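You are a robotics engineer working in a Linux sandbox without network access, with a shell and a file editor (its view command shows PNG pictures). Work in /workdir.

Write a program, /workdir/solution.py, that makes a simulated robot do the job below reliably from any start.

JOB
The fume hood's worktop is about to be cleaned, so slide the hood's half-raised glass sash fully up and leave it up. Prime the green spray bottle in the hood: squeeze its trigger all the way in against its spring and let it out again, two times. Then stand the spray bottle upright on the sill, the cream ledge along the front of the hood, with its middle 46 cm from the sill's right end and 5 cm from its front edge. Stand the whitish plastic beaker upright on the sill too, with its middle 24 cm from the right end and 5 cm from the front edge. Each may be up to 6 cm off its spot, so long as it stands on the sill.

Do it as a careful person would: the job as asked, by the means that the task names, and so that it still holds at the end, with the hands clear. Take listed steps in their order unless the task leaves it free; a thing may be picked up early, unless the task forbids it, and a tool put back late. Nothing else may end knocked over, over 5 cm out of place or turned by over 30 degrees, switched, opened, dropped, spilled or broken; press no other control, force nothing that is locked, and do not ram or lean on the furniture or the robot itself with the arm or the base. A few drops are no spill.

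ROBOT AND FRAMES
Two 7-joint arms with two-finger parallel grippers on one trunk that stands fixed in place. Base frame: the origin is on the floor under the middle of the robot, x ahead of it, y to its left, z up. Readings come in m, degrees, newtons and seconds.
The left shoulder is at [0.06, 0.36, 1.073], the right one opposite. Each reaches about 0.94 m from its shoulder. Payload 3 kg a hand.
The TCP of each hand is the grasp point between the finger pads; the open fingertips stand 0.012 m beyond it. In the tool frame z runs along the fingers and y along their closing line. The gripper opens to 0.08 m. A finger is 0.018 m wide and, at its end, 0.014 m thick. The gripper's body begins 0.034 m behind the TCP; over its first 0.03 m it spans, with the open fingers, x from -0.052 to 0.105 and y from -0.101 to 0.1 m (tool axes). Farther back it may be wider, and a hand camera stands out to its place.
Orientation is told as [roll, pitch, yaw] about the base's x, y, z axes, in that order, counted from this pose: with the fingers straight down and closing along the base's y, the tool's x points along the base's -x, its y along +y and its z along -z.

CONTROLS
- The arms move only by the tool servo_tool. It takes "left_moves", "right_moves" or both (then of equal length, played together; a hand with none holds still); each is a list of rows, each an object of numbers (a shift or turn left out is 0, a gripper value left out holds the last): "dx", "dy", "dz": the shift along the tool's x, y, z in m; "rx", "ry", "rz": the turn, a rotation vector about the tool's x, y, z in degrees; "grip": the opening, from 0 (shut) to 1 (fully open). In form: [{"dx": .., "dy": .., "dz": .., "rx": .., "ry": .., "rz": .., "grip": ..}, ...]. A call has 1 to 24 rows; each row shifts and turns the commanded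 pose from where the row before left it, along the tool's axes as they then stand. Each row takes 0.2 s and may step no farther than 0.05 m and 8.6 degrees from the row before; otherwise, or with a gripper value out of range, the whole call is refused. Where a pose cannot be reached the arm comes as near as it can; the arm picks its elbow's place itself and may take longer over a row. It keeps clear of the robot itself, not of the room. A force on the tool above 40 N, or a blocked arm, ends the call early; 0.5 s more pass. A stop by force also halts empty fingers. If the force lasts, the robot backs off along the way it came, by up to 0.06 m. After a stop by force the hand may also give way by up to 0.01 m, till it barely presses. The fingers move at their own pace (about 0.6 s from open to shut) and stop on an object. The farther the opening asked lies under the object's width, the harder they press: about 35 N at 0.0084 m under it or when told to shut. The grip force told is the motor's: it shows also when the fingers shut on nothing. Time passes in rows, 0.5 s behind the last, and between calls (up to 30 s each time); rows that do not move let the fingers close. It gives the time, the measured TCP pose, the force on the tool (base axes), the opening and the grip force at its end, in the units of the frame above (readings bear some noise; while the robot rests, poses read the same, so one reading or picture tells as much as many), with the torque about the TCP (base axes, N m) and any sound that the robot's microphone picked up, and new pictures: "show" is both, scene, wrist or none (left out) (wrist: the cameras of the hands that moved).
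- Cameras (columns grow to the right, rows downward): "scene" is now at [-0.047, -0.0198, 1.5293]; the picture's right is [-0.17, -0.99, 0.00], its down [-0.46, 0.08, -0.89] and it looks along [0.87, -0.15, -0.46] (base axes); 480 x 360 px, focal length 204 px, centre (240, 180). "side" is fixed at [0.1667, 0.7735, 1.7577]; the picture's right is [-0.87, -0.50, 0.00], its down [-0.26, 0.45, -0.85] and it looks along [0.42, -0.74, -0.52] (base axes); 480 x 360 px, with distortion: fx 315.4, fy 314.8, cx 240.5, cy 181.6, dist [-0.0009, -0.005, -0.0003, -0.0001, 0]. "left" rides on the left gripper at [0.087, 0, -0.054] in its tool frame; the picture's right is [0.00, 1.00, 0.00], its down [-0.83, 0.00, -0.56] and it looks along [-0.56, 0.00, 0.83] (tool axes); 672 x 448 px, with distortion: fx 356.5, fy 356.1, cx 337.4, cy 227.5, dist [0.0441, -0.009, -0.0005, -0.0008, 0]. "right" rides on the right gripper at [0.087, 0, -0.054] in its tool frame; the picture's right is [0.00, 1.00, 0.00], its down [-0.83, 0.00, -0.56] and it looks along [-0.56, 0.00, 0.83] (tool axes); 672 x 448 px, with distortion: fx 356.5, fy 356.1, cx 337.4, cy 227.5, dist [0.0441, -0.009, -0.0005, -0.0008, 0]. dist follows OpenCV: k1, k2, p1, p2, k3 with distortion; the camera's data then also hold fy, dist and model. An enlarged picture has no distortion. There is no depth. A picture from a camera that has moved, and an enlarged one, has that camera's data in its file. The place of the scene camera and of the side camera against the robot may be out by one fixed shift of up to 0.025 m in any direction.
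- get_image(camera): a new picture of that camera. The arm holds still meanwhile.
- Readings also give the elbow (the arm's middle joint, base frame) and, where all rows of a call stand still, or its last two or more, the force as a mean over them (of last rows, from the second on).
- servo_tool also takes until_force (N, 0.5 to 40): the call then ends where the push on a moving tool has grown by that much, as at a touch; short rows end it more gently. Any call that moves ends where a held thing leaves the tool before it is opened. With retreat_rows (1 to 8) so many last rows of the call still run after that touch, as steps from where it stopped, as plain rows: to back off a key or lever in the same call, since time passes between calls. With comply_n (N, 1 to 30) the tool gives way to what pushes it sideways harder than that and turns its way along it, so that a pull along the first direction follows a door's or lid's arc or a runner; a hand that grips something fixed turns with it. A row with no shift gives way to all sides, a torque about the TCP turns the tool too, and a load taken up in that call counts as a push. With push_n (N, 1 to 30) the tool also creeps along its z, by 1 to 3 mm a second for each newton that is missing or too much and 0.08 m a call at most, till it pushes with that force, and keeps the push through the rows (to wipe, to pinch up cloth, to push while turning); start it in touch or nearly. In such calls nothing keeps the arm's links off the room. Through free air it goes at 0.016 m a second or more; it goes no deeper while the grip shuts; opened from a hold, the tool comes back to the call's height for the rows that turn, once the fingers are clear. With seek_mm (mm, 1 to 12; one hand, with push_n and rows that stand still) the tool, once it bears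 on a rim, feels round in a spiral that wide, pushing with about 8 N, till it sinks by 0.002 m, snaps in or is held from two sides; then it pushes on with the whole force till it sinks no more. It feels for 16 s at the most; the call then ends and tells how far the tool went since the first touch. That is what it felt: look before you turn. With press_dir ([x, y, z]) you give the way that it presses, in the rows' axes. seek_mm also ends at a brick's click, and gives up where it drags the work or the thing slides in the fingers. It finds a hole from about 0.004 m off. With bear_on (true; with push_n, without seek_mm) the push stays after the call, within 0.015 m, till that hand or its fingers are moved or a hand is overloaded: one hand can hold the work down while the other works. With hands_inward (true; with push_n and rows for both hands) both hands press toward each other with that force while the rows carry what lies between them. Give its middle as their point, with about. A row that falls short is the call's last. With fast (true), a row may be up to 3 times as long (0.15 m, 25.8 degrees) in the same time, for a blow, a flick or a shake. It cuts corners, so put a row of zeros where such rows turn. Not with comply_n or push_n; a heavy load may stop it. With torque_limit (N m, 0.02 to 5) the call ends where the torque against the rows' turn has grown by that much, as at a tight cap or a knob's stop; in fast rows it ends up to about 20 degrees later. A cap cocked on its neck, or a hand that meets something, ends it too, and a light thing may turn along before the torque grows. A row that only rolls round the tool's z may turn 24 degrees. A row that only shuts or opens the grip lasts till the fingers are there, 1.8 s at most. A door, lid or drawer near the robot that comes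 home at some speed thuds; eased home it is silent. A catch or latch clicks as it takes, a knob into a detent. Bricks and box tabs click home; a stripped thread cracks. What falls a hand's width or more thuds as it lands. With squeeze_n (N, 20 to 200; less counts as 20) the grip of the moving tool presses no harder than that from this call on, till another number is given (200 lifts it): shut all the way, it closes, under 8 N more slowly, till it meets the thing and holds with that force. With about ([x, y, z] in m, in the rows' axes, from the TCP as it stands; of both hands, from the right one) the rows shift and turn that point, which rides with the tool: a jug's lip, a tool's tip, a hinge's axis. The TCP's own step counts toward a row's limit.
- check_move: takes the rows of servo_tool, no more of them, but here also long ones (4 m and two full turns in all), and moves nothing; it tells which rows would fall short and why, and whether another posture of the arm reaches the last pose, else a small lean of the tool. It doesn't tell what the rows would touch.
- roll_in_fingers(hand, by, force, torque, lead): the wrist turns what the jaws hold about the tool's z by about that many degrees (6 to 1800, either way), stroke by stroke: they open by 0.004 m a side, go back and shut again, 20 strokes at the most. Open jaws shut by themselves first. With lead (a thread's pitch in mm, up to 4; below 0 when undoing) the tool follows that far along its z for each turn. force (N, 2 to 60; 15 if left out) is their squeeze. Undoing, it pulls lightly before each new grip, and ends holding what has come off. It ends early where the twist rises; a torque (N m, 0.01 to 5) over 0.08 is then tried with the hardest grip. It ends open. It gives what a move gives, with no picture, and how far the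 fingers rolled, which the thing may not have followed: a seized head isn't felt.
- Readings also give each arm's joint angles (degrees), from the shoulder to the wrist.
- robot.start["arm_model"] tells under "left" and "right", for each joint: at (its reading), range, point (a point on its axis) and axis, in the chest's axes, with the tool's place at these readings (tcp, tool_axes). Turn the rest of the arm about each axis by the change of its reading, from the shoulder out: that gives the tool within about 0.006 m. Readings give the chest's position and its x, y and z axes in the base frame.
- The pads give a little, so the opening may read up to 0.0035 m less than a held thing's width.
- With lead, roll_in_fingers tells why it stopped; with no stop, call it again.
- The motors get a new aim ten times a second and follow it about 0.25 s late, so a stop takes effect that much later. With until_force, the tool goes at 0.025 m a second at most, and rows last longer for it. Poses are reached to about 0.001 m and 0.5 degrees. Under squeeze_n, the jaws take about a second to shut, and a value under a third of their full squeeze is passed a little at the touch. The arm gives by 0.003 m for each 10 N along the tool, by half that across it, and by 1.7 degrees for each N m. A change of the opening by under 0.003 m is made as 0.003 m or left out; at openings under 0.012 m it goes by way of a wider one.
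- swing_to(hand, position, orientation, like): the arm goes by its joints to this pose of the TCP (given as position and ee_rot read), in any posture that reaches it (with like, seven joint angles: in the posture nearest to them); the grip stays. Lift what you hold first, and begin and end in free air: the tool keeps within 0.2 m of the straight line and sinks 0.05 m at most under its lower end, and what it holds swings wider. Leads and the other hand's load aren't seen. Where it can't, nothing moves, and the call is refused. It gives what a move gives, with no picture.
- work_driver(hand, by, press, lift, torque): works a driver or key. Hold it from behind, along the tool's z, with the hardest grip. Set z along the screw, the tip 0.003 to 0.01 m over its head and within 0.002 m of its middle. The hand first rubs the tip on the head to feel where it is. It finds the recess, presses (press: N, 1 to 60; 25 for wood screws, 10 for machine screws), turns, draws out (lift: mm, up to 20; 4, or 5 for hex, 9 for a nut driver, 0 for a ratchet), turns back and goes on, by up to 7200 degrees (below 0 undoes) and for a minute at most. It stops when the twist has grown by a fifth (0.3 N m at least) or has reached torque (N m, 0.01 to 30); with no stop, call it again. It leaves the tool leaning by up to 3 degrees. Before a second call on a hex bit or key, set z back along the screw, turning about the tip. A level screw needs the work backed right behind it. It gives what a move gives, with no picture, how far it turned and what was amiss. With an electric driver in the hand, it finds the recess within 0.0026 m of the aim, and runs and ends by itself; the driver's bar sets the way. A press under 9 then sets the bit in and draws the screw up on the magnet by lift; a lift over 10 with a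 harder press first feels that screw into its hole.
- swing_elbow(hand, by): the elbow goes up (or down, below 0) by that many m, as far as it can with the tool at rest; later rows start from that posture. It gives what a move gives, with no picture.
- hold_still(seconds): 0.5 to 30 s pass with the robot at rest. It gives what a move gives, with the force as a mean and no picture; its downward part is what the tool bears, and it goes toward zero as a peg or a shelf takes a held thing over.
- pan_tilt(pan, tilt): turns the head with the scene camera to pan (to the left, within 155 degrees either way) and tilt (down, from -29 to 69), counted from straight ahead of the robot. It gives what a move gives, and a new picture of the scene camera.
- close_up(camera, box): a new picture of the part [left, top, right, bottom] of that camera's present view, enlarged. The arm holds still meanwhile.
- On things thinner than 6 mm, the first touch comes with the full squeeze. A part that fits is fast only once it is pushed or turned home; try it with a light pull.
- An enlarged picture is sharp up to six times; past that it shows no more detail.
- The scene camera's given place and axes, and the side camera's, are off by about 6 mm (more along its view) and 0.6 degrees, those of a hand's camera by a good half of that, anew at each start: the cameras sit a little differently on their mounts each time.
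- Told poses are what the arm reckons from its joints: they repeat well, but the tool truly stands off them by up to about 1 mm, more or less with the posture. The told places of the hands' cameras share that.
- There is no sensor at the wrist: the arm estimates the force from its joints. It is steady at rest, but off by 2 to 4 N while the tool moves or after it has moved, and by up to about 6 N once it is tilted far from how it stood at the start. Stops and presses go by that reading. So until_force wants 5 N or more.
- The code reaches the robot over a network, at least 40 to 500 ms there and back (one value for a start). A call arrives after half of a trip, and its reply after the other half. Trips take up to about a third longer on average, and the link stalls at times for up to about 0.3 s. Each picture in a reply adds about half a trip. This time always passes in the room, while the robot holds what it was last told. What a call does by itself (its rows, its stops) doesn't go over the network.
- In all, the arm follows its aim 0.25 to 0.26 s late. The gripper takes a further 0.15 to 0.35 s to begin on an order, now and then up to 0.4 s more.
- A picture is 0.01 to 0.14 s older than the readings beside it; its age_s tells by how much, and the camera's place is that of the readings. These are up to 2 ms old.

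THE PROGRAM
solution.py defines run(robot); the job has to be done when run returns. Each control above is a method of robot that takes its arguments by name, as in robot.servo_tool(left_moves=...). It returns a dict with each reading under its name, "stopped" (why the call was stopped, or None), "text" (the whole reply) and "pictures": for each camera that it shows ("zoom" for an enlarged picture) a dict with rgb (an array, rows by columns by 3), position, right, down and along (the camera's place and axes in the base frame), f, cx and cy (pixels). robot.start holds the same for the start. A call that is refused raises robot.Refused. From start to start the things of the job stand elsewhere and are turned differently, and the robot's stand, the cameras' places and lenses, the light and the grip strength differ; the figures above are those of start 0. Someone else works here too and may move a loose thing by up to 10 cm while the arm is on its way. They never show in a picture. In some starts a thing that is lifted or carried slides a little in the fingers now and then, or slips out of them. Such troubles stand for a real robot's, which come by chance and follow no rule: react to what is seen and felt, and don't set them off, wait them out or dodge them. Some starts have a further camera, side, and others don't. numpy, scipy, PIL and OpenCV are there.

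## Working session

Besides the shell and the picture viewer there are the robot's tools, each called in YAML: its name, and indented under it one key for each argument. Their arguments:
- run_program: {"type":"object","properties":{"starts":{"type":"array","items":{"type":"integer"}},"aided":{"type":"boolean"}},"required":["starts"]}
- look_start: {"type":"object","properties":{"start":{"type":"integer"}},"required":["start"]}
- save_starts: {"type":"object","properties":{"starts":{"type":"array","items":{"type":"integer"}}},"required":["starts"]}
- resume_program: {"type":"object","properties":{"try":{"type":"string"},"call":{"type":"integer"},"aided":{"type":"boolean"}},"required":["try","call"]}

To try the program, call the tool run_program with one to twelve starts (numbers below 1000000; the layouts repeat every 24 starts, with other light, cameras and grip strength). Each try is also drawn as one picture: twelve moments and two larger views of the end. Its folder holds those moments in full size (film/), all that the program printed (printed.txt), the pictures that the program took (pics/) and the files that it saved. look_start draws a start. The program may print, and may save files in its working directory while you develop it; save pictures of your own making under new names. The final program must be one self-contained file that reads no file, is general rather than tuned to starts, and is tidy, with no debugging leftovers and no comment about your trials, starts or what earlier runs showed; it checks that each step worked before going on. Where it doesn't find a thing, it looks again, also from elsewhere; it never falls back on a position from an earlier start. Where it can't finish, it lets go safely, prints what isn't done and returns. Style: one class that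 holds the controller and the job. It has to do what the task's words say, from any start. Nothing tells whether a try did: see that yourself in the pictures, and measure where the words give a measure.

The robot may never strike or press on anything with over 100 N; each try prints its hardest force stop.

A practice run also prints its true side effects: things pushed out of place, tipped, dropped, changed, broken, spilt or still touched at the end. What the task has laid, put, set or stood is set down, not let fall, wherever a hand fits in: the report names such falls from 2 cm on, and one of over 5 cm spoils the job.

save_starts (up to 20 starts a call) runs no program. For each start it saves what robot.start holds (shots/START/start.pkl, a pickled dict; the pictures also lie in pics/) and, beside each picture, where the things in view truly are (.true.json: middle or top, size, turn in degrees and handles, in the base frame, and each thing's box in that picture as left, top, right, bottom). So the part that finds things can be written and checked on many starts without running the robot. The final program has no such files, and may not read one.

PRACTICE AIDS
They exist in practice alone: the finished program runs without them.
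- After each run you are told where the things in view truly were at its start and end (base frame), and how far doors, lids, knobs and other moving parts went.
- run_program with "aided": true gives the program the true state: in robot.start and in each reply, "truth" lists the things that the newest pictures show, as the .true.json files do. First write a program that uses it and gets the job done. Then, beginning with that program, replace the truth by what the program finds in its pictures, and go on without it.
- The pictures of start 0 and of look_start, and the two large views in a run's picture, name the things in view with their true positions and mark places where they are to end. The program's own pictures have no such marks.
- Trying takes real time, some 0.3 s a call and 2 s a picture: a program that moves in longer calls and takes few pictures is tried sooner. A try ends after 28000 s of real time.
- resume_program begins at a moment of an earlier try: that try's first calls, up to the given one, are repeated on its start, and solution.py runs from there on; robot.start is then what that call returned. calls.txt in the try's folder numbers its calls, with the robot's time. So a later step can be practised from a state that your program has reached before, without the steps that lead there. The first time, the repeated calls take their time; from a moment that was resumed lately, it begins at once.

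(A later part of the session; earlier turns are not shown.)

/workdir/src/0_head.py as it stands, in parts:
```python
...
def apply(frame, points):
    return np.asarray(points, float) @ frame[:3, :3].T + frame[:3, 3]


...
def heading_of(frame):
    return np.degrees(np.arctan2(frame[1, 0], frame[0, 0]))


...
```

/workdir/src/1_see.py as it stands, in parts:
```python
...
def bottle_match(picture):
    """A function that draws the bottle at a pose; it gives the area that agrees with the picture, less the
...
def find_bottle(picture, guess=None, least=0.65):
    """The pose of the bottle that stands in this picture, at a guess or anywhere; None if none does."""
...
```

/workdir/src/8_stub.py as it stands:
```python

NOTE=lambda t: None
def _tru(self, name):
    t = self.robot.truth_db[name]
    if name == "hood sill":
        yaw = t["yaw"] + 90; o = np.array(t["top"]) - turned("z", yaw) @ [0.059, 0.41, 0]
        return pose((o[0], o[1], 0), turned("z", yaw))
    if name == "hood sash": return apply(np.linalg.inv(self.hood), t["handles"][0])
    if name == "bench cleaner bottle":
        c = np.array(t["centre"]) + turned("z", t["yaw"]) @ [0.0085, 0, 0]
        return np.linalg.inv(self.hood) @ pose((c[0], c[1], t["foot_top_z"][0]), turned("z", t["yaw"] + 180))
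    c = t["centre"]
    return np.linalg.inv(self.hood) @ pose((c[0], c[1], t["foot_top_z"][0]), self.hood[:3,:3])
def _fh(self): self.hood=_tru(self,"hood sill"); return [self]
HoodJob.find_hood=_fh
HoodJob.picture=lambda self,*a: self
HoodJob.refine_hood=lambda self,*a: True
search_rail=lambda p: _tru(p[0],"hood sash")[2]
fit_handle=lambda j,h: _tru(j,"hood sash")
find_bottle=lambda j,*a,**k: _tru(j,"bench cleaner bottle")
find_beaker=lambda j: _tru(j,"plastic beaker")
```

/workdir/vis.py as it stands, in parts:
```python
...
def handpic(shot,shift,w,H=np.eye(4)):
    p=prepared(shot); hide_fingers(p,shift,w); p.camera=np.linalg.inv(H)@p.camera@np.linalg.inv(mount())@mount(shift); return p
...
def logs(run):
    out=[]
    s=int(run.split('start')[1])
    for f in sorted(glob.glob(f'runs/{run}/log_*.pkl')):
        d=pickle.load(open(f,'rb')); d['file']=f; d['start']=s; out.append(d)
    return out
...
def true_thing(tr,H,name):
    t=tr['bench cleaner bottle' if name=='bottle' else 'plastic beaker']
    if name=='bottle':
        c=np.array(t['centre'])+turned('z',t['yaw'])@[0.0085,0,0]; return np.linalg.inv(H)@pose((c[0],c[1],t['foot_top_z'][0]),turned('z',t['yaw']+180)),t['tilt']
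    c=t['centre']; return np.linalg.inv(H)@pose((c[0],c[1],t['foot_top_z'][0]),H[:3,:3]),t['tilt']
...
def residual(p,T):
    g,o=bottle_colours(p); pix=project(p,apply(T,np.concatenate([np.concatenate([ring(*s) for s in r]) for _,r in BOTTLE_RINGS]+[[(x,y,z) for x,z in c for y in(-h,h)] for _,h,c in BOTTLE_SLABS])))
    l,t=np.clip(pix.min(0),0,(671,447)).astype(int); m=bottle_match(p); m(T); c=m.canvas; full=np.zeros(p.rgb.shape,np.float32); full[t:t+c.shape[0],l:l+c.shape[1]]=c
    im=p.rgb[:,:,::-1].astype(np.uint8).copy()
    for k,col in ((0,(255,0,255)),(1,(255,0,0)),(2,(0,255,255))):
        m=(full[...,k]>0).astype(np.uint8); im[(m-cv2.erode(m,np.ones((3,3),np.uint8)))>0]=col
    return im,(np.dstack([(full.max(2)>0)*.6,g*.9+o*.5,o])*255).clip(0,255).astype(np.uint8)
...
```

resume_program:
  try: "011_start70"
  call: 76
  aided: true

```text
start 70: the program ran to its end; ended at 157 s after 42 calls; force stops 1, the hardest at 40 N; side effects: spray tipped; spray is still touched; spray trigger is still touched; picture: runs/012_start70/film.png
truly, at the start (base frame, m): hood sash middle [0.678, -0.396, 1.601], slid to 0.24 (shut 0.0, open 0.4); bench cleaner bottle middle [0.479, -0.772, 1.009], turned 128.0 degrees; hood sill top [0.611, -0.47, 0.918], turned -135.0 degrees; plastic beaker middle [0.596, -0.584, 0.945], turned -135.0 degrees
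truly, at the end (base frame, m): hood sash middle [0.678, -0.396, 1.801], slid to 0.44 (shut 0.0, open 0.4); bench cleaner bottle middle [0.618, -0.441, 1.018], turned -136.0 degrees; bench cleaner bottle trigger middle [0.647, -0.379, 1.05], turned to -0.0 degrees (shut 0.0, open 20.0); hood sill top [0.611, -0.47, 0.918], turned -135.0 degrees; plastic beaker middle [0.67, -0.509, 0.946], turned 96.0 degrees; water feed hose middle [0.745, -0.527, 0.993]; pink sill note middle [0.756, -0.302, 0.917], turned -135.0 degrees; steel cannula middle [0.8, -0.269, 0.923], turned -128.0 degrees; blue retort stand middle [0.785, -0.536, 1.166], turned -143.0 degrees; side clamp screw middle [0.771, -0.611, 1.072], turned to 0.0 degrees (shut 0.0, open 180.0); side clamp middle [0.822, -0.57, 1.072], slid to -0.0 (shut -0.143, open 0.352); rubber septum middle [0.889, -0.448, 1.066], turned -135.0 degrees; side clamp jaw middle [0.879, -0.523, 1.072], slid to -0.0 (shut -0.005, open 0.009); large joint clip middle [0.908, -0.417, 1.069], turned -135.0 degrees; mantle cord middle [0.502, -0.579, 0.852]; water return hose middle [0.861, -0.564, 1.105]
truly, parts that move: hood sash slides from 0 (shut) to 400 (open) mm: 240 at the start, 240 to 440 on the way, 440 at the end; nitrogen knob turns from 0 (shut) to 180 (open) degrees: 0 at the start, 0 to 0 on the way, 0 at the end; hood light switch turns from -8 (shut) to 8 (open) degrees: 8 at the start, 8 to 8 on the way, 8 at the end; hood fan switch turns from -8 (shut) to 8 (open) degrees: 8 at the start, 8 to 8 on the way, 8 at the end; mantle socket switch turns from -8 (shut) to 8 (open) degrees: -1.6 at the start, -11.7 to 7.4 on the way, 0.1 at the end; side clamp slides from -143 (shut) to 352 (open) mm: -0 at the start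, -0 to -0 on the way, -0 at the end; bench cleaner bottle trigger turns from 0 (shut) to 20 (open) degrees: -0 at the start, -0 to -0 on the way, -0 at the end; side clamp jaw slides from -5 (shut) to 9 (open) mm: 0 at the start, 0 to 0 on the way, -0 at the end
132 0.336 0.944] yaw=-142.0 tilt=1
way [0.044 0.339 1.077] [ 4. -2. -3.] 0.0352  | bench c [0.074 0.337 1.023] yaw=-138.0 tilt=27 | plastic [0.144 0.371 0.946] yaw=-161.0 tilt=6
way [0.044 0.378 1.076] [ 1. -4. -3.] 0.0352  | bench c [0.074 0.376 1.022] yaw=-136.0 tilt=27 | plastic [0.141 0.416 0.948] yaw=141.0 tilt=9
way [0.045 0.415 1.079] [ -2. -10.   1.] 0.0366  | bench c [0.072 0.401 1.025] yaw=-136.0 tilt=32 | plastic [0.139 0.418 0.948] yaw=134.0 tilt=12
way [0.045 0.456 1.083] [-1. -7. 10.] 0.0381  | bench c [0.064 0.438 1.028] yaw=-124.0 tilt=31 | plastic [0.13  0.432 0.948] yaw=95.0 tilt=11
way [0.05  0.458 1.083] [ 2. -2. 12.] 0.0381  | bench c [0.067 0.438 1.028] yaw=-122.0 tilt=31 | plastic [0.131 0.433 0.948] yaw=93.0 tilt=12
stopped in row 3 (right hand): the force on the tool changed by as much as was asked; the commanded pose now lies on the row's line, as far along as the tool got
down [0.05  0.459 1.084] [ 5. -1.  1.] 0.0374  | bench c [0.067 0.44  1.028] yaw=-121.0 tilt=30 | plastic [0.131 0.434 0.948] yaw=93.0 tilt=13
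down [0.05  0.459 1.084] [ 5. -1.  1.] 0.0374  | bench c [0.067 0.44  1.028] yaw=-121.0 tilt=30 | plastic [0.131 0.434 0.948] yaw=93.0 tilt=13
open [0.05  0.459 1.082] [ 4. -0. -2.] 0.0485  | bench c [0.065 0.443 1.027] yaw=-121.0 tilt=32 | plastic [0.131 0.434 0.948] yaw=93.0 tilt=13
open [0.05  0.459 1.082] [ 4. -0. -2.] 0.0485  | bench c [0.065 0.443 1.027] yaw=-121.0 tilt=32 | plastic [0.131 0.434 0.948] yaw=93.0 tilt=13
low [0.05  0.462 1.062] [ 7.  5. 17.] 0.0503  | bench c [0.066 0.44  1.019] yaw=-125.0 tilt=42 | plastic [0.13  0.421 0.946] yaw=96.0 tilt=7
back 0.005 [0.046 0.461 1.062] [11.  2. 14.] 0.0503  | bench c [0.063 0.438 1.019] yaw=-126.0 tilt=42 | plastic [0.13  0.421 0.946] yaw=96.0 tilt=7
back 0.01 [0.042 0.46  1.061] [ 9. -0. 13.] 0.0503  | bench c [0.06  0.438 1.019] yaw=-127.0 tilt=42 | plastic [0.13  0.421 0.946] yaw=96.0 tilt=7
back 0.015 [0.037 0.458 1.061] [ 9. -2. 10.] 0.0503  | bench c [0.057 0.436 1.019] yaw=-130.0 tilt=42 | plastic [0.13  0.421 0.946] yaw=96.0 tilt=7
back 0.02 [0.033 0.456 1.06 ] [ 9. -4. 11.] 0.0503  | bench c [0.054 0.435 1.019] yaw=-132.0 tilt=42 | plastic [0.13  0.421 0.946] yaw=96.0 tilt=7
back 0.03 [0.023 0.453 1.06 ] [ 7. -5.  9.] 0.05  | bench c [0.045 0.432 1.018] yaw=-136.0 tilt=43 | plastic [0.13  0.421 0.946] yaw=96.0 tilt=7
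back [0.023 0.453 1.06 ] [ 7. -5.  9.] 0.05  | bench c [0.045 0.432 1.018] yaw=-136.0 tilt=43 | plastic [0.13  0.421 0.946] yaw=96.0 tilt=7
```

```bash
cd /workdir && head -8 runs/012_start70/printed.txt; ls runs/012_start70/pics | grep png | tr '\n' ' '
```

```text
grip [0.138 0.125 1.035] [ 0. -1.  0.] 0.0348  | bench c [0.147 0.129 1.009] yaw=-175.0 tilt=1 | plastic [0.131 0.315 0.945] yaw=-135.0 tilt=3
way [0.138 0.124 1.076] [ 2.  0. -8.] 0.0337  | bench c [0.142 0.126 1.013] yaw=-172.0 tilt=6 | plastic [0.131 0.315 0.945] yaw=-135.0 tilt=3
way [0.093 0.15  1.076] [ 7. -4. -2.] 0.0348  | bench c [0.11  0.143 1.017] yaw=-160.0 tilt=16 | plastic [0.131 0.315 0.945] yaw=-135.0 tilt=3
way [0.045 0.175 1.076] [ 6. -3. -1.] 0.0352  | bench c [0.075 0.166 1.024] yaw=-150.0 tilt=28 | plastic [0.131 0.315 0.945] yaw=-135.0 tilt=3
way [0.045 0.22  1.076] [ 4. -2. -1.] 0.0352  | bench c [0.075 0.212 1.023] yaw=-147.0 tilt=28 | plastic [0.131 0.315 0.945] yaw=-135.0 tilt=3
way [0.045 0.259 1.077] [ 2. -1. -2.] 0.0352  | bench c [0.075 0.254 1.023] yaw=-144.0 tilt=27 | plastic [0.131 0.315 0.945] yaw=-135.0 tilt=3
way [0.045 0.299 1.076] [ 4. -1. -2.] 0.0352  | bench c [0.074 0.296 1.023] yaw=-141.0 tilt=27 | plastic [0.132 0.336 0.944] yaw=-142.0 tilt=1
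way [0.044 0.339 1.077] [ 4. -2. -3.] 0.0352  | bench c [0.074 0.337 1.023] yaw=-138.0 tilt=27 | plastic [0.144 0.371 0.946] yaw=-161.0 tilt=6
096_side.png 099_side.png 101_side.png 103_side.png 105_side.png 108_side.png 110_side.png 112_side.png 114_side.png 116_side.png 119_side.png 121_side.png 123_side.png 124_right.png 126_side.png 127_right.png 130_side.png 132_side.png 134_side.png 136_side.png 138_side.png 140_side.png 141_right.png 
```

```bash
cd /workdir && python3 - <<'E'
import glob,re
for f in sorted(glob.glob('runs/011_*/dev.txt')):
    L=open(f).read().splitlines(); kind=None; n=None
    for i,l in enumerate(L):
        m=re.search(r'plan (\w+) (\w+)',l)
        if m: kind=m.group(2)
        m=re.search(r'bottle: .*true \[.*?\] n=(-?\d+)',l)
        if m: n=int(m.group(1))
        if kind=='neck' and '[200]' in l and re.search(r'g=(2\d|3\d|4\d)',l):
            h=int(re.search(r' h(-?\d+)',l).group(1)); off=abs((n-h-180+180)%360-180)
            seq=[x for x in L[i:i+7] if 'servo' in x]
            ws=[(re.search(r'\[ ?(-?[\d.]+) +(-?[\d.]+) +(-?[\d.]+) *\]',x).group(3),re.search(r'w=([\d.]+)',x).group(1),re.search(r'F=\[(.*?)\]',x).group(1).split()[-1]) for x in seq]
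            nxt=next((x for x in L[i:] if 'bottle: ' in x),'')
            print(f[9:16],'off',off,'g',re.search(r'g=([\d.]+)',l).group(1),' '.join('%s/%s/%s'%w for w in ws[:5]))
E
```

```text
start48 off 49 g 36.4 1.035/0.034/3 1.048/0.034/-8 1.035/0.034/-4 1.035/0.048/-1 1.034/0.048/-1
start48 off 75 g 37.0 1.036/0.0336/-1 1.076/0.0336/-7 1.075/0.0336/-7 1.057/0.0336/-5 1.057/0.0476/-4
start52 off 55 g 21.8 1.035/0.0336/2 1.076/0.0282/-6 1.076/0.0282/-6 1.063/0.0282/-4 1.063/0.0483/-2
start55 off 156 g 25.8 1.035/0.0327/0 1.048/0.0286/-4 1.044/0.0286/-3 1.045/0.0475/0 1.035/0.0475/2
start55 off 116 g 26.0 1.035/0.0367/0 1.049/0.0367/-5 1.035/0.0367/-3 1.036/0.0475/1 1.035/0.0475/0
start55 off 99 g 26.2 1.036/0.0346/3 1.076/0.0346/-5 1.077/0.0346/-6 1.058/0.0346/-4 1.058/0.0475/0
start57 off 119 g 26.2 1.034/0.0346/3 1.075/0.0343/-5 1.075/0.0343/-5 1.056/0.0343/-2 1.056/0.0485/0
start63 off 143 g 33.7 1.035/0.0334/-1 1.048/0.0334/-5 1.037/0.0334/-5 1.037/0.0483/0 1.037/0.0483/0
start63 off 116 g 34.3 1.035/0.0334/0 1.076/0.0331/-6 1.077/0.0331/-6 1.057/0.0327/-3 1.058/0.0479/1
start65 off 58 g 43.0 1.035/0.0338/1 1.048/0.0339/-4 1.035/0.0339/-3 1.035/0.0478/1 1.035/0.0478/1
start65 off 84 g 42.9 1.035/0.0342/1 1.077/0.0342/-3 1.078/0.0343/-5 1.057/0.0342/-4 1.057/0.0482/-1
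start69 off 60 g 31.5 1.035/0.0338/0 1.049/0.0281/-3 1.042/0.0281/-3 1.042/0.0483/0 1.035/0.0483/3
start69 off 83 g 30.4 1.035/0.0348/0 1.078/0.0281/-5 1.077/0.0281/-5 1.064/0.0281/-2 1.064/0.0481/0
start70 off 152 g 29.8 1.036/0.0318/-2 1.049/0.0318/-8 1.036/0.0318/-8 1.036/0.0477/-3 1.036/0.0477/-3
start70 off 132 g 29.7 1.035/0.034/-3 1.049/0.034/-7 1.035/0.034/-8 1.035/0.0477/-3 1.035/0.0477/-1
start70 off 113 g 30.5 1.035/0.0348/-2 1.05/0.0274/3 1.05/0.0274/-1 1.05/0.0485/0 1.035/0.0485/-1
start70 off 99 g 29.9 1.035/0.0348/0 1.076/0.0352/-5 1.076/0.0352/-7 1.059/0.0348/-6 1.06/0.0477/-4
```

```bash
cd /workdir && grep -h "stopped" runs/011_*/dev.txt | grep -v "changed by as much" | cut -c1-200; grep -c . runs/011_*/dev.txt; cat mock.py
```

```text
  9 t= 14.9 servo  1r [0.009 0.179 1.267] h-0 p0 F=[ 2  1 -1] w=0.007 g=30.5  stopped in row 1 (right hand): the force on the tool passed its limit at 40 N (the readings are from after the 
 10 t= 16.0 servo  3r [0.009 0.179 1.268] h-0 p0 F=[ 3  0 -5] w=0.0078 g=1.7  stopped in row 2 (right hand): the held thing left the tool; the commanded pose is now the measured one 
runs/011_start48/dev.txt:138
runs/011_start49/dev.txt:246
runs/011_start52/dev.txt:114
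runs/011_start55/dev.txt:148
runs/011_start57/dev.txt:119
runs/011_start60/dev.txt:246
runs/011_start62/dev.txt:246
runs/011_start63/dev.txt:139
runs/011_start65/dev.txt:140
runs/011_start67/dev.txt:247
runs/011_start69/dev.txt:134
runs/011_start70/dev.txt:149
"kinematic stand-in for the robot: tests the planning logic only"
import sys,pickle,time,numpy as np,importlib.util
from base import Arm,rpy2R,R2rpy,rz,Rot
from kin import truth,hood_of
def load(parts):
    src=''.join(open('src/'+p).read() for p in parts); m={}; exec(compile(src,'sol','exec'),m); return m
def T(p,R):
    t=np.eye(4);t[:3,:3]=R;t[:3,3]=p;return t
class Mock:
    class Refused(Exception): pass
    def __init__(s,n,bottle=None,beaker=None,verbose=False):
        s.start=pickle.load(open(f'shots/{n}/start.pkl','rb')); s.truth_db=truth(n); s.v=verbose
        s.O,s.yaw=hood_of(s.truth_db); s.H=T(s.O,rz(s.yaw)); s.Hi=np.linalg.inv(s.H)
        s.arm={h:Arm(s.start['arm_model'][h],np.array(s.start['chest position'])) for h in('left','right')}
        s.q={h:np.radians(s.start[h+'_joint angles']) for h in s.arm}; s.cmd={h:T(*s.arm[h].fk(s.q[h])[:2]) for h in s.arm}
        s.w={h:.08 for h in s.arm}; s.t=0; s.held=None; s.ev=[]
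        b=s.truth_db['bench cleaner bottle']; c=np.array(b['centre'])+rz(b['yaw'])@[.0085,0,0]; k=s.truth_db['plastic beaker']['centre']
        s.obj={'bottle':T([c[0],c[1],.896],rz(b['yaw']+180)),'beaker':T([k[0],k[1],.896],np.eye(3))}
        if bottle is not None: s.obj['bottle']=s.H@T([*bottle[:2],.918 if bottle[0]<.09 else .896],rz(bottle[2]))
        if beaker is not None: s.obj['beaker']=s.H@T([*beaker,.918 if beaker[0]<.09 else .896],np.eye(3))
        s.handle=np.array(s.truth_db['hood sash']['handles'][0]); s.sync()
    def sync(s):
        B=s.obj['bottle']; y=np.degrees(np.arctan2(B[1,0],B[0,0]))-180
        s.truth_db['bench cleaner bottle']=dict(centre=B[:3,3]+B[:3,0]*.0085,yaw=y,foot_top_z=[B[2,3]])
        s.truth_db['plastic beaker']=dict(centre=s.obj['beaker'][:3,3],foot_top_z=[s.obj['beaker'][2,3]]); s.truth_db['hood sash']=dict(handles=[s.handle])
    def log(s,*a): pass
    def reply(s,stopped=None):
        s.sync(); o={'stopped':stopped,'t':s.t,'pictures':{'left':None,'right':None}}
        for h in s.arm:
            p,R,_,_=s.arm[h].fk(s.q[h]); o.update({h+'_position':p,h+'_ee_rot':R2rpy(R),h+'_joint angles':np.degrees(s.q[h]),h+'_width':s.w[h],h+'_ft_force':[0,0,0]})
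        return o
    def get_image(s,camera): s.t+=.2; return s.reply()
    def hold_still(s,seconds): s.t+=seconds; return s.reply()
    def swing_to(s,hand,position,orientation,like):
        s.cmd[hand]=T(position,rpy2R(orientation)); s.q[hand],e=s.arm[hand].ik(np.array(position),rpy2R(orientation),np.radians(like)); s.t+=3.5
        s.ev.append(f'swing{hand[0]}'); return s.reply()
    def desc(s,h):
        t=s.Hi@s.cmd[h]; return f"h{np.degrees(np.arctan2(t[1,2],t[0,2])):.0f}p{np.degrees(-np.arcsin(t[2,2])):.0f}"
    def setgrip(s,h,w):
        p=s.cmd[h][:3,3]
        if w>0:
            if s.held and s.held[0]!='trig':
                if s.held[0]!='sash':
                    o=s.Hi@s.obj[s.held[0]]; s.ev[-1]+=f">{s.desc(h)} n{np.degrees(np.arctan2(o[1,0],o[0,0]))%360:.0f}"+(f"@{o[0,3]:.3f},{o[1,3]:.3f}" if o[0,3]<.09 else '')
                    s.obj[s.held[0]][2,3]=.918 if o[0,3]<.09 else .896
            s.held=None; s.w[h]=w; return
        if s.held: return
        s.w[h]=0
        if np.linalg.norm(p-s.handle)<.01: s.held=('sash',); s.w[h]=.007
        for n,o in s.obj.items():
            l=(np.linalg.inv(o)@s.cmd[h])[:3,3]
            if np.hypot(l[0],l[1])<.02:
                kind='wall' if n=='beaker' else 'neck' if l[2]<.15 else 'trig' if l[2]<.18 else 'head'
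                s.w[h]={'wall':.06,'neck':.032,'trig':.053,'head':.025}[kind]
                if kind=='head':
                    z=s.cmd[h][:3,2]; o[:3,:3]=rz(np.degrees(np.arctan2(z[1],z[0]))+180)
                s.held=('trig',) if kind=='trig' else (n,np.linalg.inv(s.cmd[h])@o); s.ev.append(f"{kind}{'L' if h=='left' else ''} {s.desc(h)}")
    def servo_tool(s,left_moves=None,right_moves=None,until_force=None,**k):
        h='left' if left_moves else 'right'; rows=left_moves or right_moves; assert len(rows)<=24; s.t+=.7
        for r in rows:
            d=np.array([r.get(a,0) for a in('dx','dy','dz')]); w=np.array([r.get(a,0) for a in('rx','ry','rz')])
            assert np.linalg.norm(d)<=.05 and np.linalg.norm(w)<=8.6
            s.t+=max(.2,np.linalg.norm(d)/.025 if until_force else 0)
            if 'grip' in r: s.setgrip(h,r['grip']*.08); s.t+=.5*(len(rows)==1)
            new=s.cmd[h]@T(d,Rot.from_rotvec(w,degrees=True).as_matrix())
            if s.held and s.held[0]=='sash':
                if new[2,3]>1.467: return s.reply('force')
                s.handle[2]=new[2,3]
            elif s.held and s.held[0]!='trig':
                o=new@s.held[1]
                if o[2,3]<(.918 if (s.Hi@o)[0,3]<.09 else .896)-.002: return s.reply('force')
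                s.obj[s.held[0]]=o
            s.cmd[h]=new; s.q[h],e=s.arm[h].ik(new[:3,3],new[:3,:3],s.q[h],10,0.03)
        if s.v: print('   ',h,(s.Hi@s.cmd[h])[:3,3].round(3),s.desc(h),np.degrees(s.q[h]).round())
        return s.reply()
if __name__=='__main__':
    m=load(['0_head.py','1_see.py','2_ctl.py','3_look.py','4_job.py','8_stub.py'])
    for n in (map(int,sys.argv[1:]) if sys.argv[1:] else range(24)):
        r=Mock(n,verbose=len(sys.argv)==2); t=time.process_time(); print(n,end=' '); m['run'](r); print(f'    sim {r.t:.0f}s cpu {time.process_time()-t:.1f}s',' | '.join(r.ev))
```

```bash
cd /workdir && for s in 48 52 55 57 63 65 69; do echo == $s; awk '/plan beaker/{p=1} p' runs/011_start$s/dev.txt | grep -v " q0\| PIC" | cut -c1-125 | head -14; done
```

```text
== 48
       plan beaker wall
 67 t=119.2 servo  8r [0.041 0.287 1.028] h20 p30 F=[ 0  0 -1] w=0.0796 g=0.0   
       beaker: [0.127 0.318 0.896] n=0 lean=0.0 | true [0.128 0.315 0.896] n=-0 tilt=3 err=[-1.  2.  0.]
 69 t=121.6 servo  4r [0.105 0.31  0.989] h20 p30 F=[ 0  1 -2] w=0.0796 g=0.0   
 70 t=123.2 servo  5r [0.122 0.315 0.978] h20 p30 F=[-1  1 -2] w=0.0796 g=0.0 [8]  
 71 t=124.9 servo  1r [0.122 0.315 0.978] h20 p30 F=[-1  1 -2] w=0.0616 g=16.7 [20]  
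 72 t=128.4 servo 15r [0.045 0.239 1.02 ] h20 p30 F=[ 0  1 -3] w=0.0616 g=17.1   
 73 t=132.3 servo 14r [0.045 0.238 0.995] h20 p30 F=[0 0 1] w=0.0588 g=17.9 [6]  
 74 t=133.5 servo  1r [0.045 0.238 0.994] h20 p30 F=[ 0  1 -1] w=0.0796 g=0.1   
 75 t=135.0 servo  5r [-0.021  0.214  1.034] h20 p30 F=[ 0  1 -2] w=0.0796 g=0.0   
 76 t=137.2 servo  6r [-0.182  0.37   1.163] h-5 p17 F=[ 0  1 -1] w=0.0796 g=0.1   
       bottle: [0.052 0.461 0.918] n=-93 lean=0.8 | true [0.051 0.46  0.918] n=-95 tilt=0 err=[ 2.  0. -0.] trig=-0.0
       beaker: [0.046 0.245 0.918] n=0 lean=0.0 | true [0.047 0.244 0.918] n=-0 tilt=0 err=[-1.  1.  0.]
 78 t=139.6 servo  1r [-0.186  0.374  1.163] h-5 p17 F=[ 1  1 -2] w=0.0796 g=0.0   
== 52
       plan beaker wall
 55 t=115.7 servo  8r [0.04  0.289 1.029] h20 p30 F=[ 0  1 -1] w=0.0801 g=0.1   
       beaker: [0.128 0.317 0.896] n=0 lean=0.0 | true [0.131 0.315 0.896] n=0 tilt=3 err=[-2.  1. -0.]
 57 t=118.9 servo  4r [0.107 0.309 0.99 ] h20 p30 F=[ 1  2 -1] w=0.0801 g=0.1   
 58 t=120.5 servo  4r [0.124 0.314 0.979] h20 p30 F=[ 1  1 -2] w=0.0801 g=0.0 [8]  
 59 t=122.7 servo  1r [0.124 0.314 0.979] h20 p30 F=[ 1  1 -2] w=0.0615 g=20.5 [20]  
 60 t=126.6 servo 15r [0.045 0.239 1.021] h10 p30 F=[ 0  1 -1] w=0.0615 g=21.1   
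 61 t=130.7 servo 14r [0.045 0.239 0.996] h10 p30 F=[1 1 0] w=0.0588 g=20.9 [6]  
 62 t=132.2 servo  1r [0.045 0.239 0.996] h10 p30 F=[1 1 0] w=0.0798 g=0.1   
 63 t=134.0 servo  5r [-0.024  0.227  1.035] h10 p30 F=[ 0  2 -1] w=0.0798 g=0.2   
 64 t=136.5 servo  6r [-0.186  0.368  1.164] h-5 p17 F=[1 1 0] w=0.0798 g=0.0   
       bottle: [0.048 0.455 0.918] n=-97 lean=0.3 | true [0.05  0.452 0.918] n=-100 tilt=0 err=[-2.  2. -0.] trig=-0.0
       beaker: [0.044 0.245 0.918] n=0 lean=0.0 | true [0.05  0.24  0.918] n=0 tilt=0 err=[-5.  5. -0.]
 66 t=139.6 servo  1r [-0.188  0.371  1.164] h-5 p17 F=[1 1 0] w=0.0798 g=0.0   
== 55
       plan beaker wall
 77 t=144.1 servo  8r [0.04  0.288 1.029] h20 p30 F=[ 1 -2 -1] w=0.0794 g=0.0   
       beaker: [0.127 0.318 0.896] n=0 lean=0.0 | true [0.128 0.314 0.896] n=-0 tilt=3 err=[-1.  3. -0.]
 79 t=146.8 servo  4r [0.106 0.309 0.989] h20 p30 F=[ 1 -3 -1] w=0.0794 g=0.0   
 80 t=148.3 servo  4r [0.122 0.315 0.978] h20 p30 F=[ 0 -2 -1] w=0.0794 g=0.1 [8]  
 81 t=150.0 servo  1r [0.122 0.315 0.978] h20 p30 F=[ 0 -2 -1] w=0.0586 g=17.9 [20]  
 82 t=153.7 servo 15r [0.046 0.237 1.02 ] h20 p30 F=[ 2 -1 -1] w=0.0586 g=17.5   
 83 t=157.0 servo 13r [0.046 0.238 0.997] h20 p30 F=[ 1 -1  1] w=0.0586 g=17.8 [6]  
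 84 t=158.2 servo  1r [0.046 0.238 0.995] h20 p30 F=[ 1 -2  0] w=0.0797 g=0.0   
 85 t=159.9 servo  5r [-0.019  0.214  1.034] h20 p30 F=[ 1 -2 -2] w=0.0797 g=0.1   
 86 t=162.9 servo  6r [-0.183  0.371  1.164] h-5 p17 F=[ 2 -2 -1] w=0.0797 g=0.1   
       bottle: [0.049 0.464 0.918] n=-88 lean=1.3 | true [0.05  0.46  0.918] n=-91 tilt=0 err=[ 1.  2. -0.] trig=-0.0
       beaker: [0.048 0.244 0.918] n=0 lean=0.0 | true [0.05  0.24  0.918] n=-0 tilt=0 err=[-3.  3. -0.]
 88 t=165.6 servo  1r [-0.185  0.373  1.164] h-5 p17 F=[ 2 -2 -1] w=0.0797 g=0.0   
== 57
       plan beaker wall
 56 t= 98.6 servo  8r [0.037 0.29  1.028] h20 p30 F=[0 1 3] w=0.0799 g=0.1   
       beaker: [0.127 0.317 0.896] n=0 lean=0.0 | true [0.129 0.315 0.896] n=0 tilt=3 err=[-2.  2.  0.]
 58 t=101.9 servo  4r [0.107 0.309 0.988] h20 p30 F=[2 3 2] w=0.0799 g=0.0   
 59 t=103.2 servo  4r [0.123 0.315 0.979] h20 p30 F=[0 2 1] w=0.0799 g=0.0 [8]  
 60 t=105.0 servo  1r [0.123 0.315 0.978] h20 p30 F=[-1  1  1] w=0.0619 g=17.9 [20]  
 61 t=108.7 servo 15r [0.046 0.239 1.02 ] h10 p30 F=[0 1 2] w=0.0619 g=18.1   
 62 t=112.1 servo 14r [0.046 0.238 1.   ] h10 p30 F=[1 0 3] w=0.0617 g=17.3 [6] stopped in row 14 (right hand): the force on 
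 63 t=113.2 servo  1r [0.046 0.238 1.   ] h10 p30 F=[1 0 2] w=0.0797 g=0.1   
 64 t=114.8 servo  5r [-0.023  0.226  1.038] h10 p30 F=[2 2 1] w=0.0797 g=0.0   
 65 t=117.6 servo  6r [-0.183  0.371  1.163] h-5 p17 F=[-1  0  3] w=0.0797 g=0.1   
       bottle: [0.053 0.464 0.918] n=77 lean=0.9 | true [0.053 0.463 0.918] n=80 tilt=0 err=[-2.  1. -0.] trig=-0.0
       beaker: [0.048 0.238 0.918] n=0 lean=0.0 | true [0.053 0.233 0.918] n=0 tilt=0 err=[-5.  4.  0.]
 67 t=120.7 servo  1r [-0.185  0.371  1.163] h-5 p17 F=[0 1 3] w=0.0797 g=0.0   
== 63
       plan beaker wall
 66 t=134.9 servo  8r [0.038 0.289 1.029] h20 p30 F=[ 1  4 -1] w=0.0798 g=0.0   
       beaker: [0.128 0.321 0.896] n=0 lean=0.0 | true [0.127 0.32  0.896] n=0 tilt=3 err=[ 1.  1. -0.]
 68 t=138.0 servo  4r [0.105 0.313 0.988] h20 p30 F=[1 1 0] w=0.0798 g=0.0   
 69 t=139.5 servo  4r [0.122 0.318 0.979] h20 p30 F=[0 2 0] w=0.0798 g=0.0 [8]  
 70 t=141.4 servo  1r [0.122 0.318 0.979] h19 p30 F=[ 0  2 -1] w=0.0616 g=17.6 [20]  
 71 t=145.2 servo 15r [0.043 0.238 1.022] h20 p30 F=[0 0 0] w=0.0619 g=17.7   
 72 t=148.7 servo 13r [0.044 0.237 1.   ] h20 p30 F=[0 3 0] w=0.0616 g=20.2 [6] stopped in row 13 (right hand): the force on 
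 73 t=150.1 servo  1r [0.043 0.238 1.   ] h20 p30 F=[ 0  3 -1] w=0.0802 g=0.1   
 74 t=151.8 servo  5r [-0.022  0.214  1.039] h20 p30 F=[1 3 0] w=0.0802 g=0.0   
 75 t=154.8 servo  6r [-0.186  0.372  1.164] h-5 p17 F=[-1  3  0] w=0.0802 g=0.0   
       bottle: [0.047 0.463 0.918] n=-90 lean=0.4 | true [0.047 0.464 0.918] n=-93 tilt=0 err=[ 0. -2. -0.] trig=-0.0
       beaker: [0.048 0.235 0.918] n=0 lean=0.0 | true [0.049 0.235 0.918] n=0 tilt=0 err=[-1. -0. -0.]
 77 t=158.5 servo  1r [-0.187  0.37   1.164] h-5 p17 F=[-1  4  0] w=0.0802 g=0.0   
== 65
       plan beaker wall
 67 t=127.5 servo  8r [0.038 0.289 1.028] h20 p30 F=[-1  1  1] w=0.08 g=0.1   
       beaker: [0.127 0.319 0.896] n=0 lean=0.0 | true [0.13  0.316 0.896] n=0 tilt=3 err=[-3.  3. -0.]
 69 t=130.4 servo  4r [0.105 0.312 0.988] h20 p30 F=[-1  0  0] w=0.08 g=0.0   
 70 t=132.7 servo  4r [0.122 0.318 0.978] h20 p30 F=[-2  1  0] w=0.08 g=0.1 [8]  
 71 t=134.7 servo  1r [0.122 0.317 0.978] h20 p30 F=[-1  2  0] w=0.0617 g=16.8 [20]  
 72 t=138.4 servo 15r [0.045 0.238 1.021] h20 p30 F=[-1  3  1] w=0.0617 g=16.4   
 73 t=141.8 servo 13r [0.045 0.238 0.999] h20 p30 F=[-1  0  0] w=0.0585 g=20.6 [6] stopped in row 13 (right hand): the force 
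 74 t=142.9 servo  1r [0.045 0.238 0.999] h20 p30 F=[-1  0  1] w=0.08 g=0.0   
 75 t=144.7 servo  5r [-0.02   0.215  1.039] h20 p30 F=[-2  0  1] w=0.08 g=0.1   
 76 t=147.0 servo  6r [-0.185  0.37   1.164] h-5 p17 F=[-1  0  2] w=0.08 g=0.0   
       bottle: [0.052 0.459 0.918] n=-93 lean=0.7 | true [0.054 0.459 0.918] n=-96 tilt=0 err=[-3. -1. -0.] trig=-0.0
       beaker: [0.044 0.245 0.918] n=0 lean=0.0 | true [0.05  0.241 0.918] n=0 tilt=0 err=[-6.  4. -0.]
 78 t=149.7 servo  1r [-0.187  0.372  1.164] h-5 p17 F=[-1 -1  3] w=0.08 g=0.0   
== 69
       plan beaker wall
 68 t=116.2 servo  8r [0.04  0.289 1.029] h20 p30 F=[-2  2  2] w=0.0799 g=0.0   
       beaker: [0.128 0.318 0.896] n=0 lean=0.0 | true [0.127 0.316 0.896] n=-0 tilt=3 err=[0. 2. 0.]
 70 t=118.7 servo  4r [0.106 0.31  0.989] h20 p30 F=[-2  0  3] w=0.0799 g=0.1   
 71 t=120.1 servo  4r [0.123 0.316 0.978] h20 p30 F=[-3  1  2] w=0.0799 g=0.1 [8]  
 72 t=121.9 servo  1r [0.123 0.316 0.978] h20 p30 F=[-3  0  2] w=0.0586 g=17.7 [20]  
 73 t=125.4 servo 15r [0.045 0.237 1.021] h20 p30 F=[-1  2  1] w=0.0586 g=17.5   
 74 t=128.8 servo 14r [0.045 0.238 0.996] h20 p30 F=[-2  0  5] w=0.0586 g=17.8 [6]  
 75 t=129.9 servo  1r [0.045 0.238 0.995] h20 p30 F=[-2  0  3] w=0.0799 g=0.1   
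 76 t=131.5 servo  5r [-0.019  0.213  1.035] h20 p30 F=[-1 -2  2] w=0.0799 g=0.0   
 77 t=133.8 servo  6r [-0.185  0.37   1.165] h-5 p17 F=[-3  0  1] w=0.0799 g=0.0   
       bottle: [0.049 0.462 0.918] n=-95 lean=0.7 | true [0.047 0.46  0.918] n=-98 tilt=0 err=[ 2.  1. -0.] trig=-0.0
       beaker: [0.046 0.244 0.918] n=0 lean=0.0 | true [0.047 0.241 0.918] n=-0 tilt=0 err=[-1.  3.  0.]
 79 t=136.2 servo  1r [-0.187  0.373  1.164] h-5 p17 F=[-2  0  0] w=0.0799 g=0.2   
```

```bash
cd /workdir && sed -n 20,50p runs/011_start49/dev.txt | cut -c1-170; cat > tmp/h1.py <<'E'
exec(open('vis.py').read())
ims=[]
for run in ('011_start49','011_start60','011_start62','011_start67'):
    L=logs(run); d=L[4]
    p=handpic(d['pic'],d['shift']['right'],d['reading']['right_width'],d['hood'])
    T,_=true_thing(d['truth'],d['hood'],'bottle')
    r=find_bottle(p,d['things']['bottle'],least=0)
    print(d['file'],'true q',bottle_match(p)(T)[1], None if r is None else ((apply(r,(0,0,.2))-apply(T,(0,0,.2)))*1000).round(), heading_of(r)-heading_of(T))
    ims.append(residual(p,r)[0])
cv2.imwrite('tmp/h1.png',np.vstack([np.hstack(ims[:2]),np.hstack(ims[2:])]))
E
python3 tmp/h1.py
```

```text
 15 PIC
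       handle q0.82 0.97
       handle [0.0228 0.179  1.4671] err=[ 0. -6.  0.]
 16 t= 34.8 servo 12r [-0.094  0.219  1.162] h-5 p17 F=[3 2 2] w=0.08 g=0.1   
 17 PIC
       hood True [-3. -1.] -0.5
       bottle q0.87
       bottle: [0.17  0.129 0.896] n=154 lean=0.5 | true [0.175 0.129 0.896] n=155 tilt=0 err=[-4. -1. -0.] trig=-0.0
       beaker q0.73
       beaker: [0.126 0.321 0.896] n=0 lean=0.0 | true [0.13  0.32  0.896] n=-0 tilt=3 err=[-4.  1.  0.]
       plan bottle None
       plan bottle head
 18 t= 41.6 servo  5r [0.056 0.184 1.18 ] h-26 p30 F=[0 0 0] w=0.06 g=0.1   
 19 PIC
       bottle q0.43
       bottle: None | true [0.175 0.129 0.896] n=155 tilt=0 trig=-0.0
       bottle q0.45
       bottle: None | true [0.175 0.129 0.896] n=155 tilt=0 trig=-0.0
 20 PIC
       bottle q0.28
       bottle: None | true [0.175 0.129 0.896] n=155 tilt=0 trig=-0.0
       bottle q0.29
       bottle: None | true [0.175 0.129 0.896] n=155 tilt=0 trig=-0.0
 21 t= 48.0 servo  4r [-0.086  0.244  1.162] h-5 p17 F=[2 0 2] w=0.08 g=0.1   
 22 PIC
       bottle q0.88
       bottle: [0.17  0.129 0.896] n=156 lean=0.8 | true [0.175 0.129 0.896] n=155 tilt=0 err=[-4.  0. -0.] trig=-0.0
       beaker q0.80
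       beaker: [0.126 0.321 0.896] n=0 lean=0.0 | true [0.13  0.32  0.896] n=-0 tilt=3 err=[-4.  1.  0.]
       plan bottle None
       plan bottle head
bottle q0.43 runs/011_start49/log_019.pkl true q 0.35359929375983734 [-1. -1. -0.] 0.07820091376902383
bottle q0.58 runs/011_start60/log_019.pkl true q 0.5620970936671658 [ 1. -0. -0.] 0.8534205406886031
bottle q0.63 runs/011_start62/log_019.pkl true q 0.5523853639075187 [ 0.  2. -0.] 2.20629592743947
bottle q0.48 runs/011_start67/log_019.pkl true q 0.3913782508569638 [-0.  2. -0.] 4.0326624452385715
```

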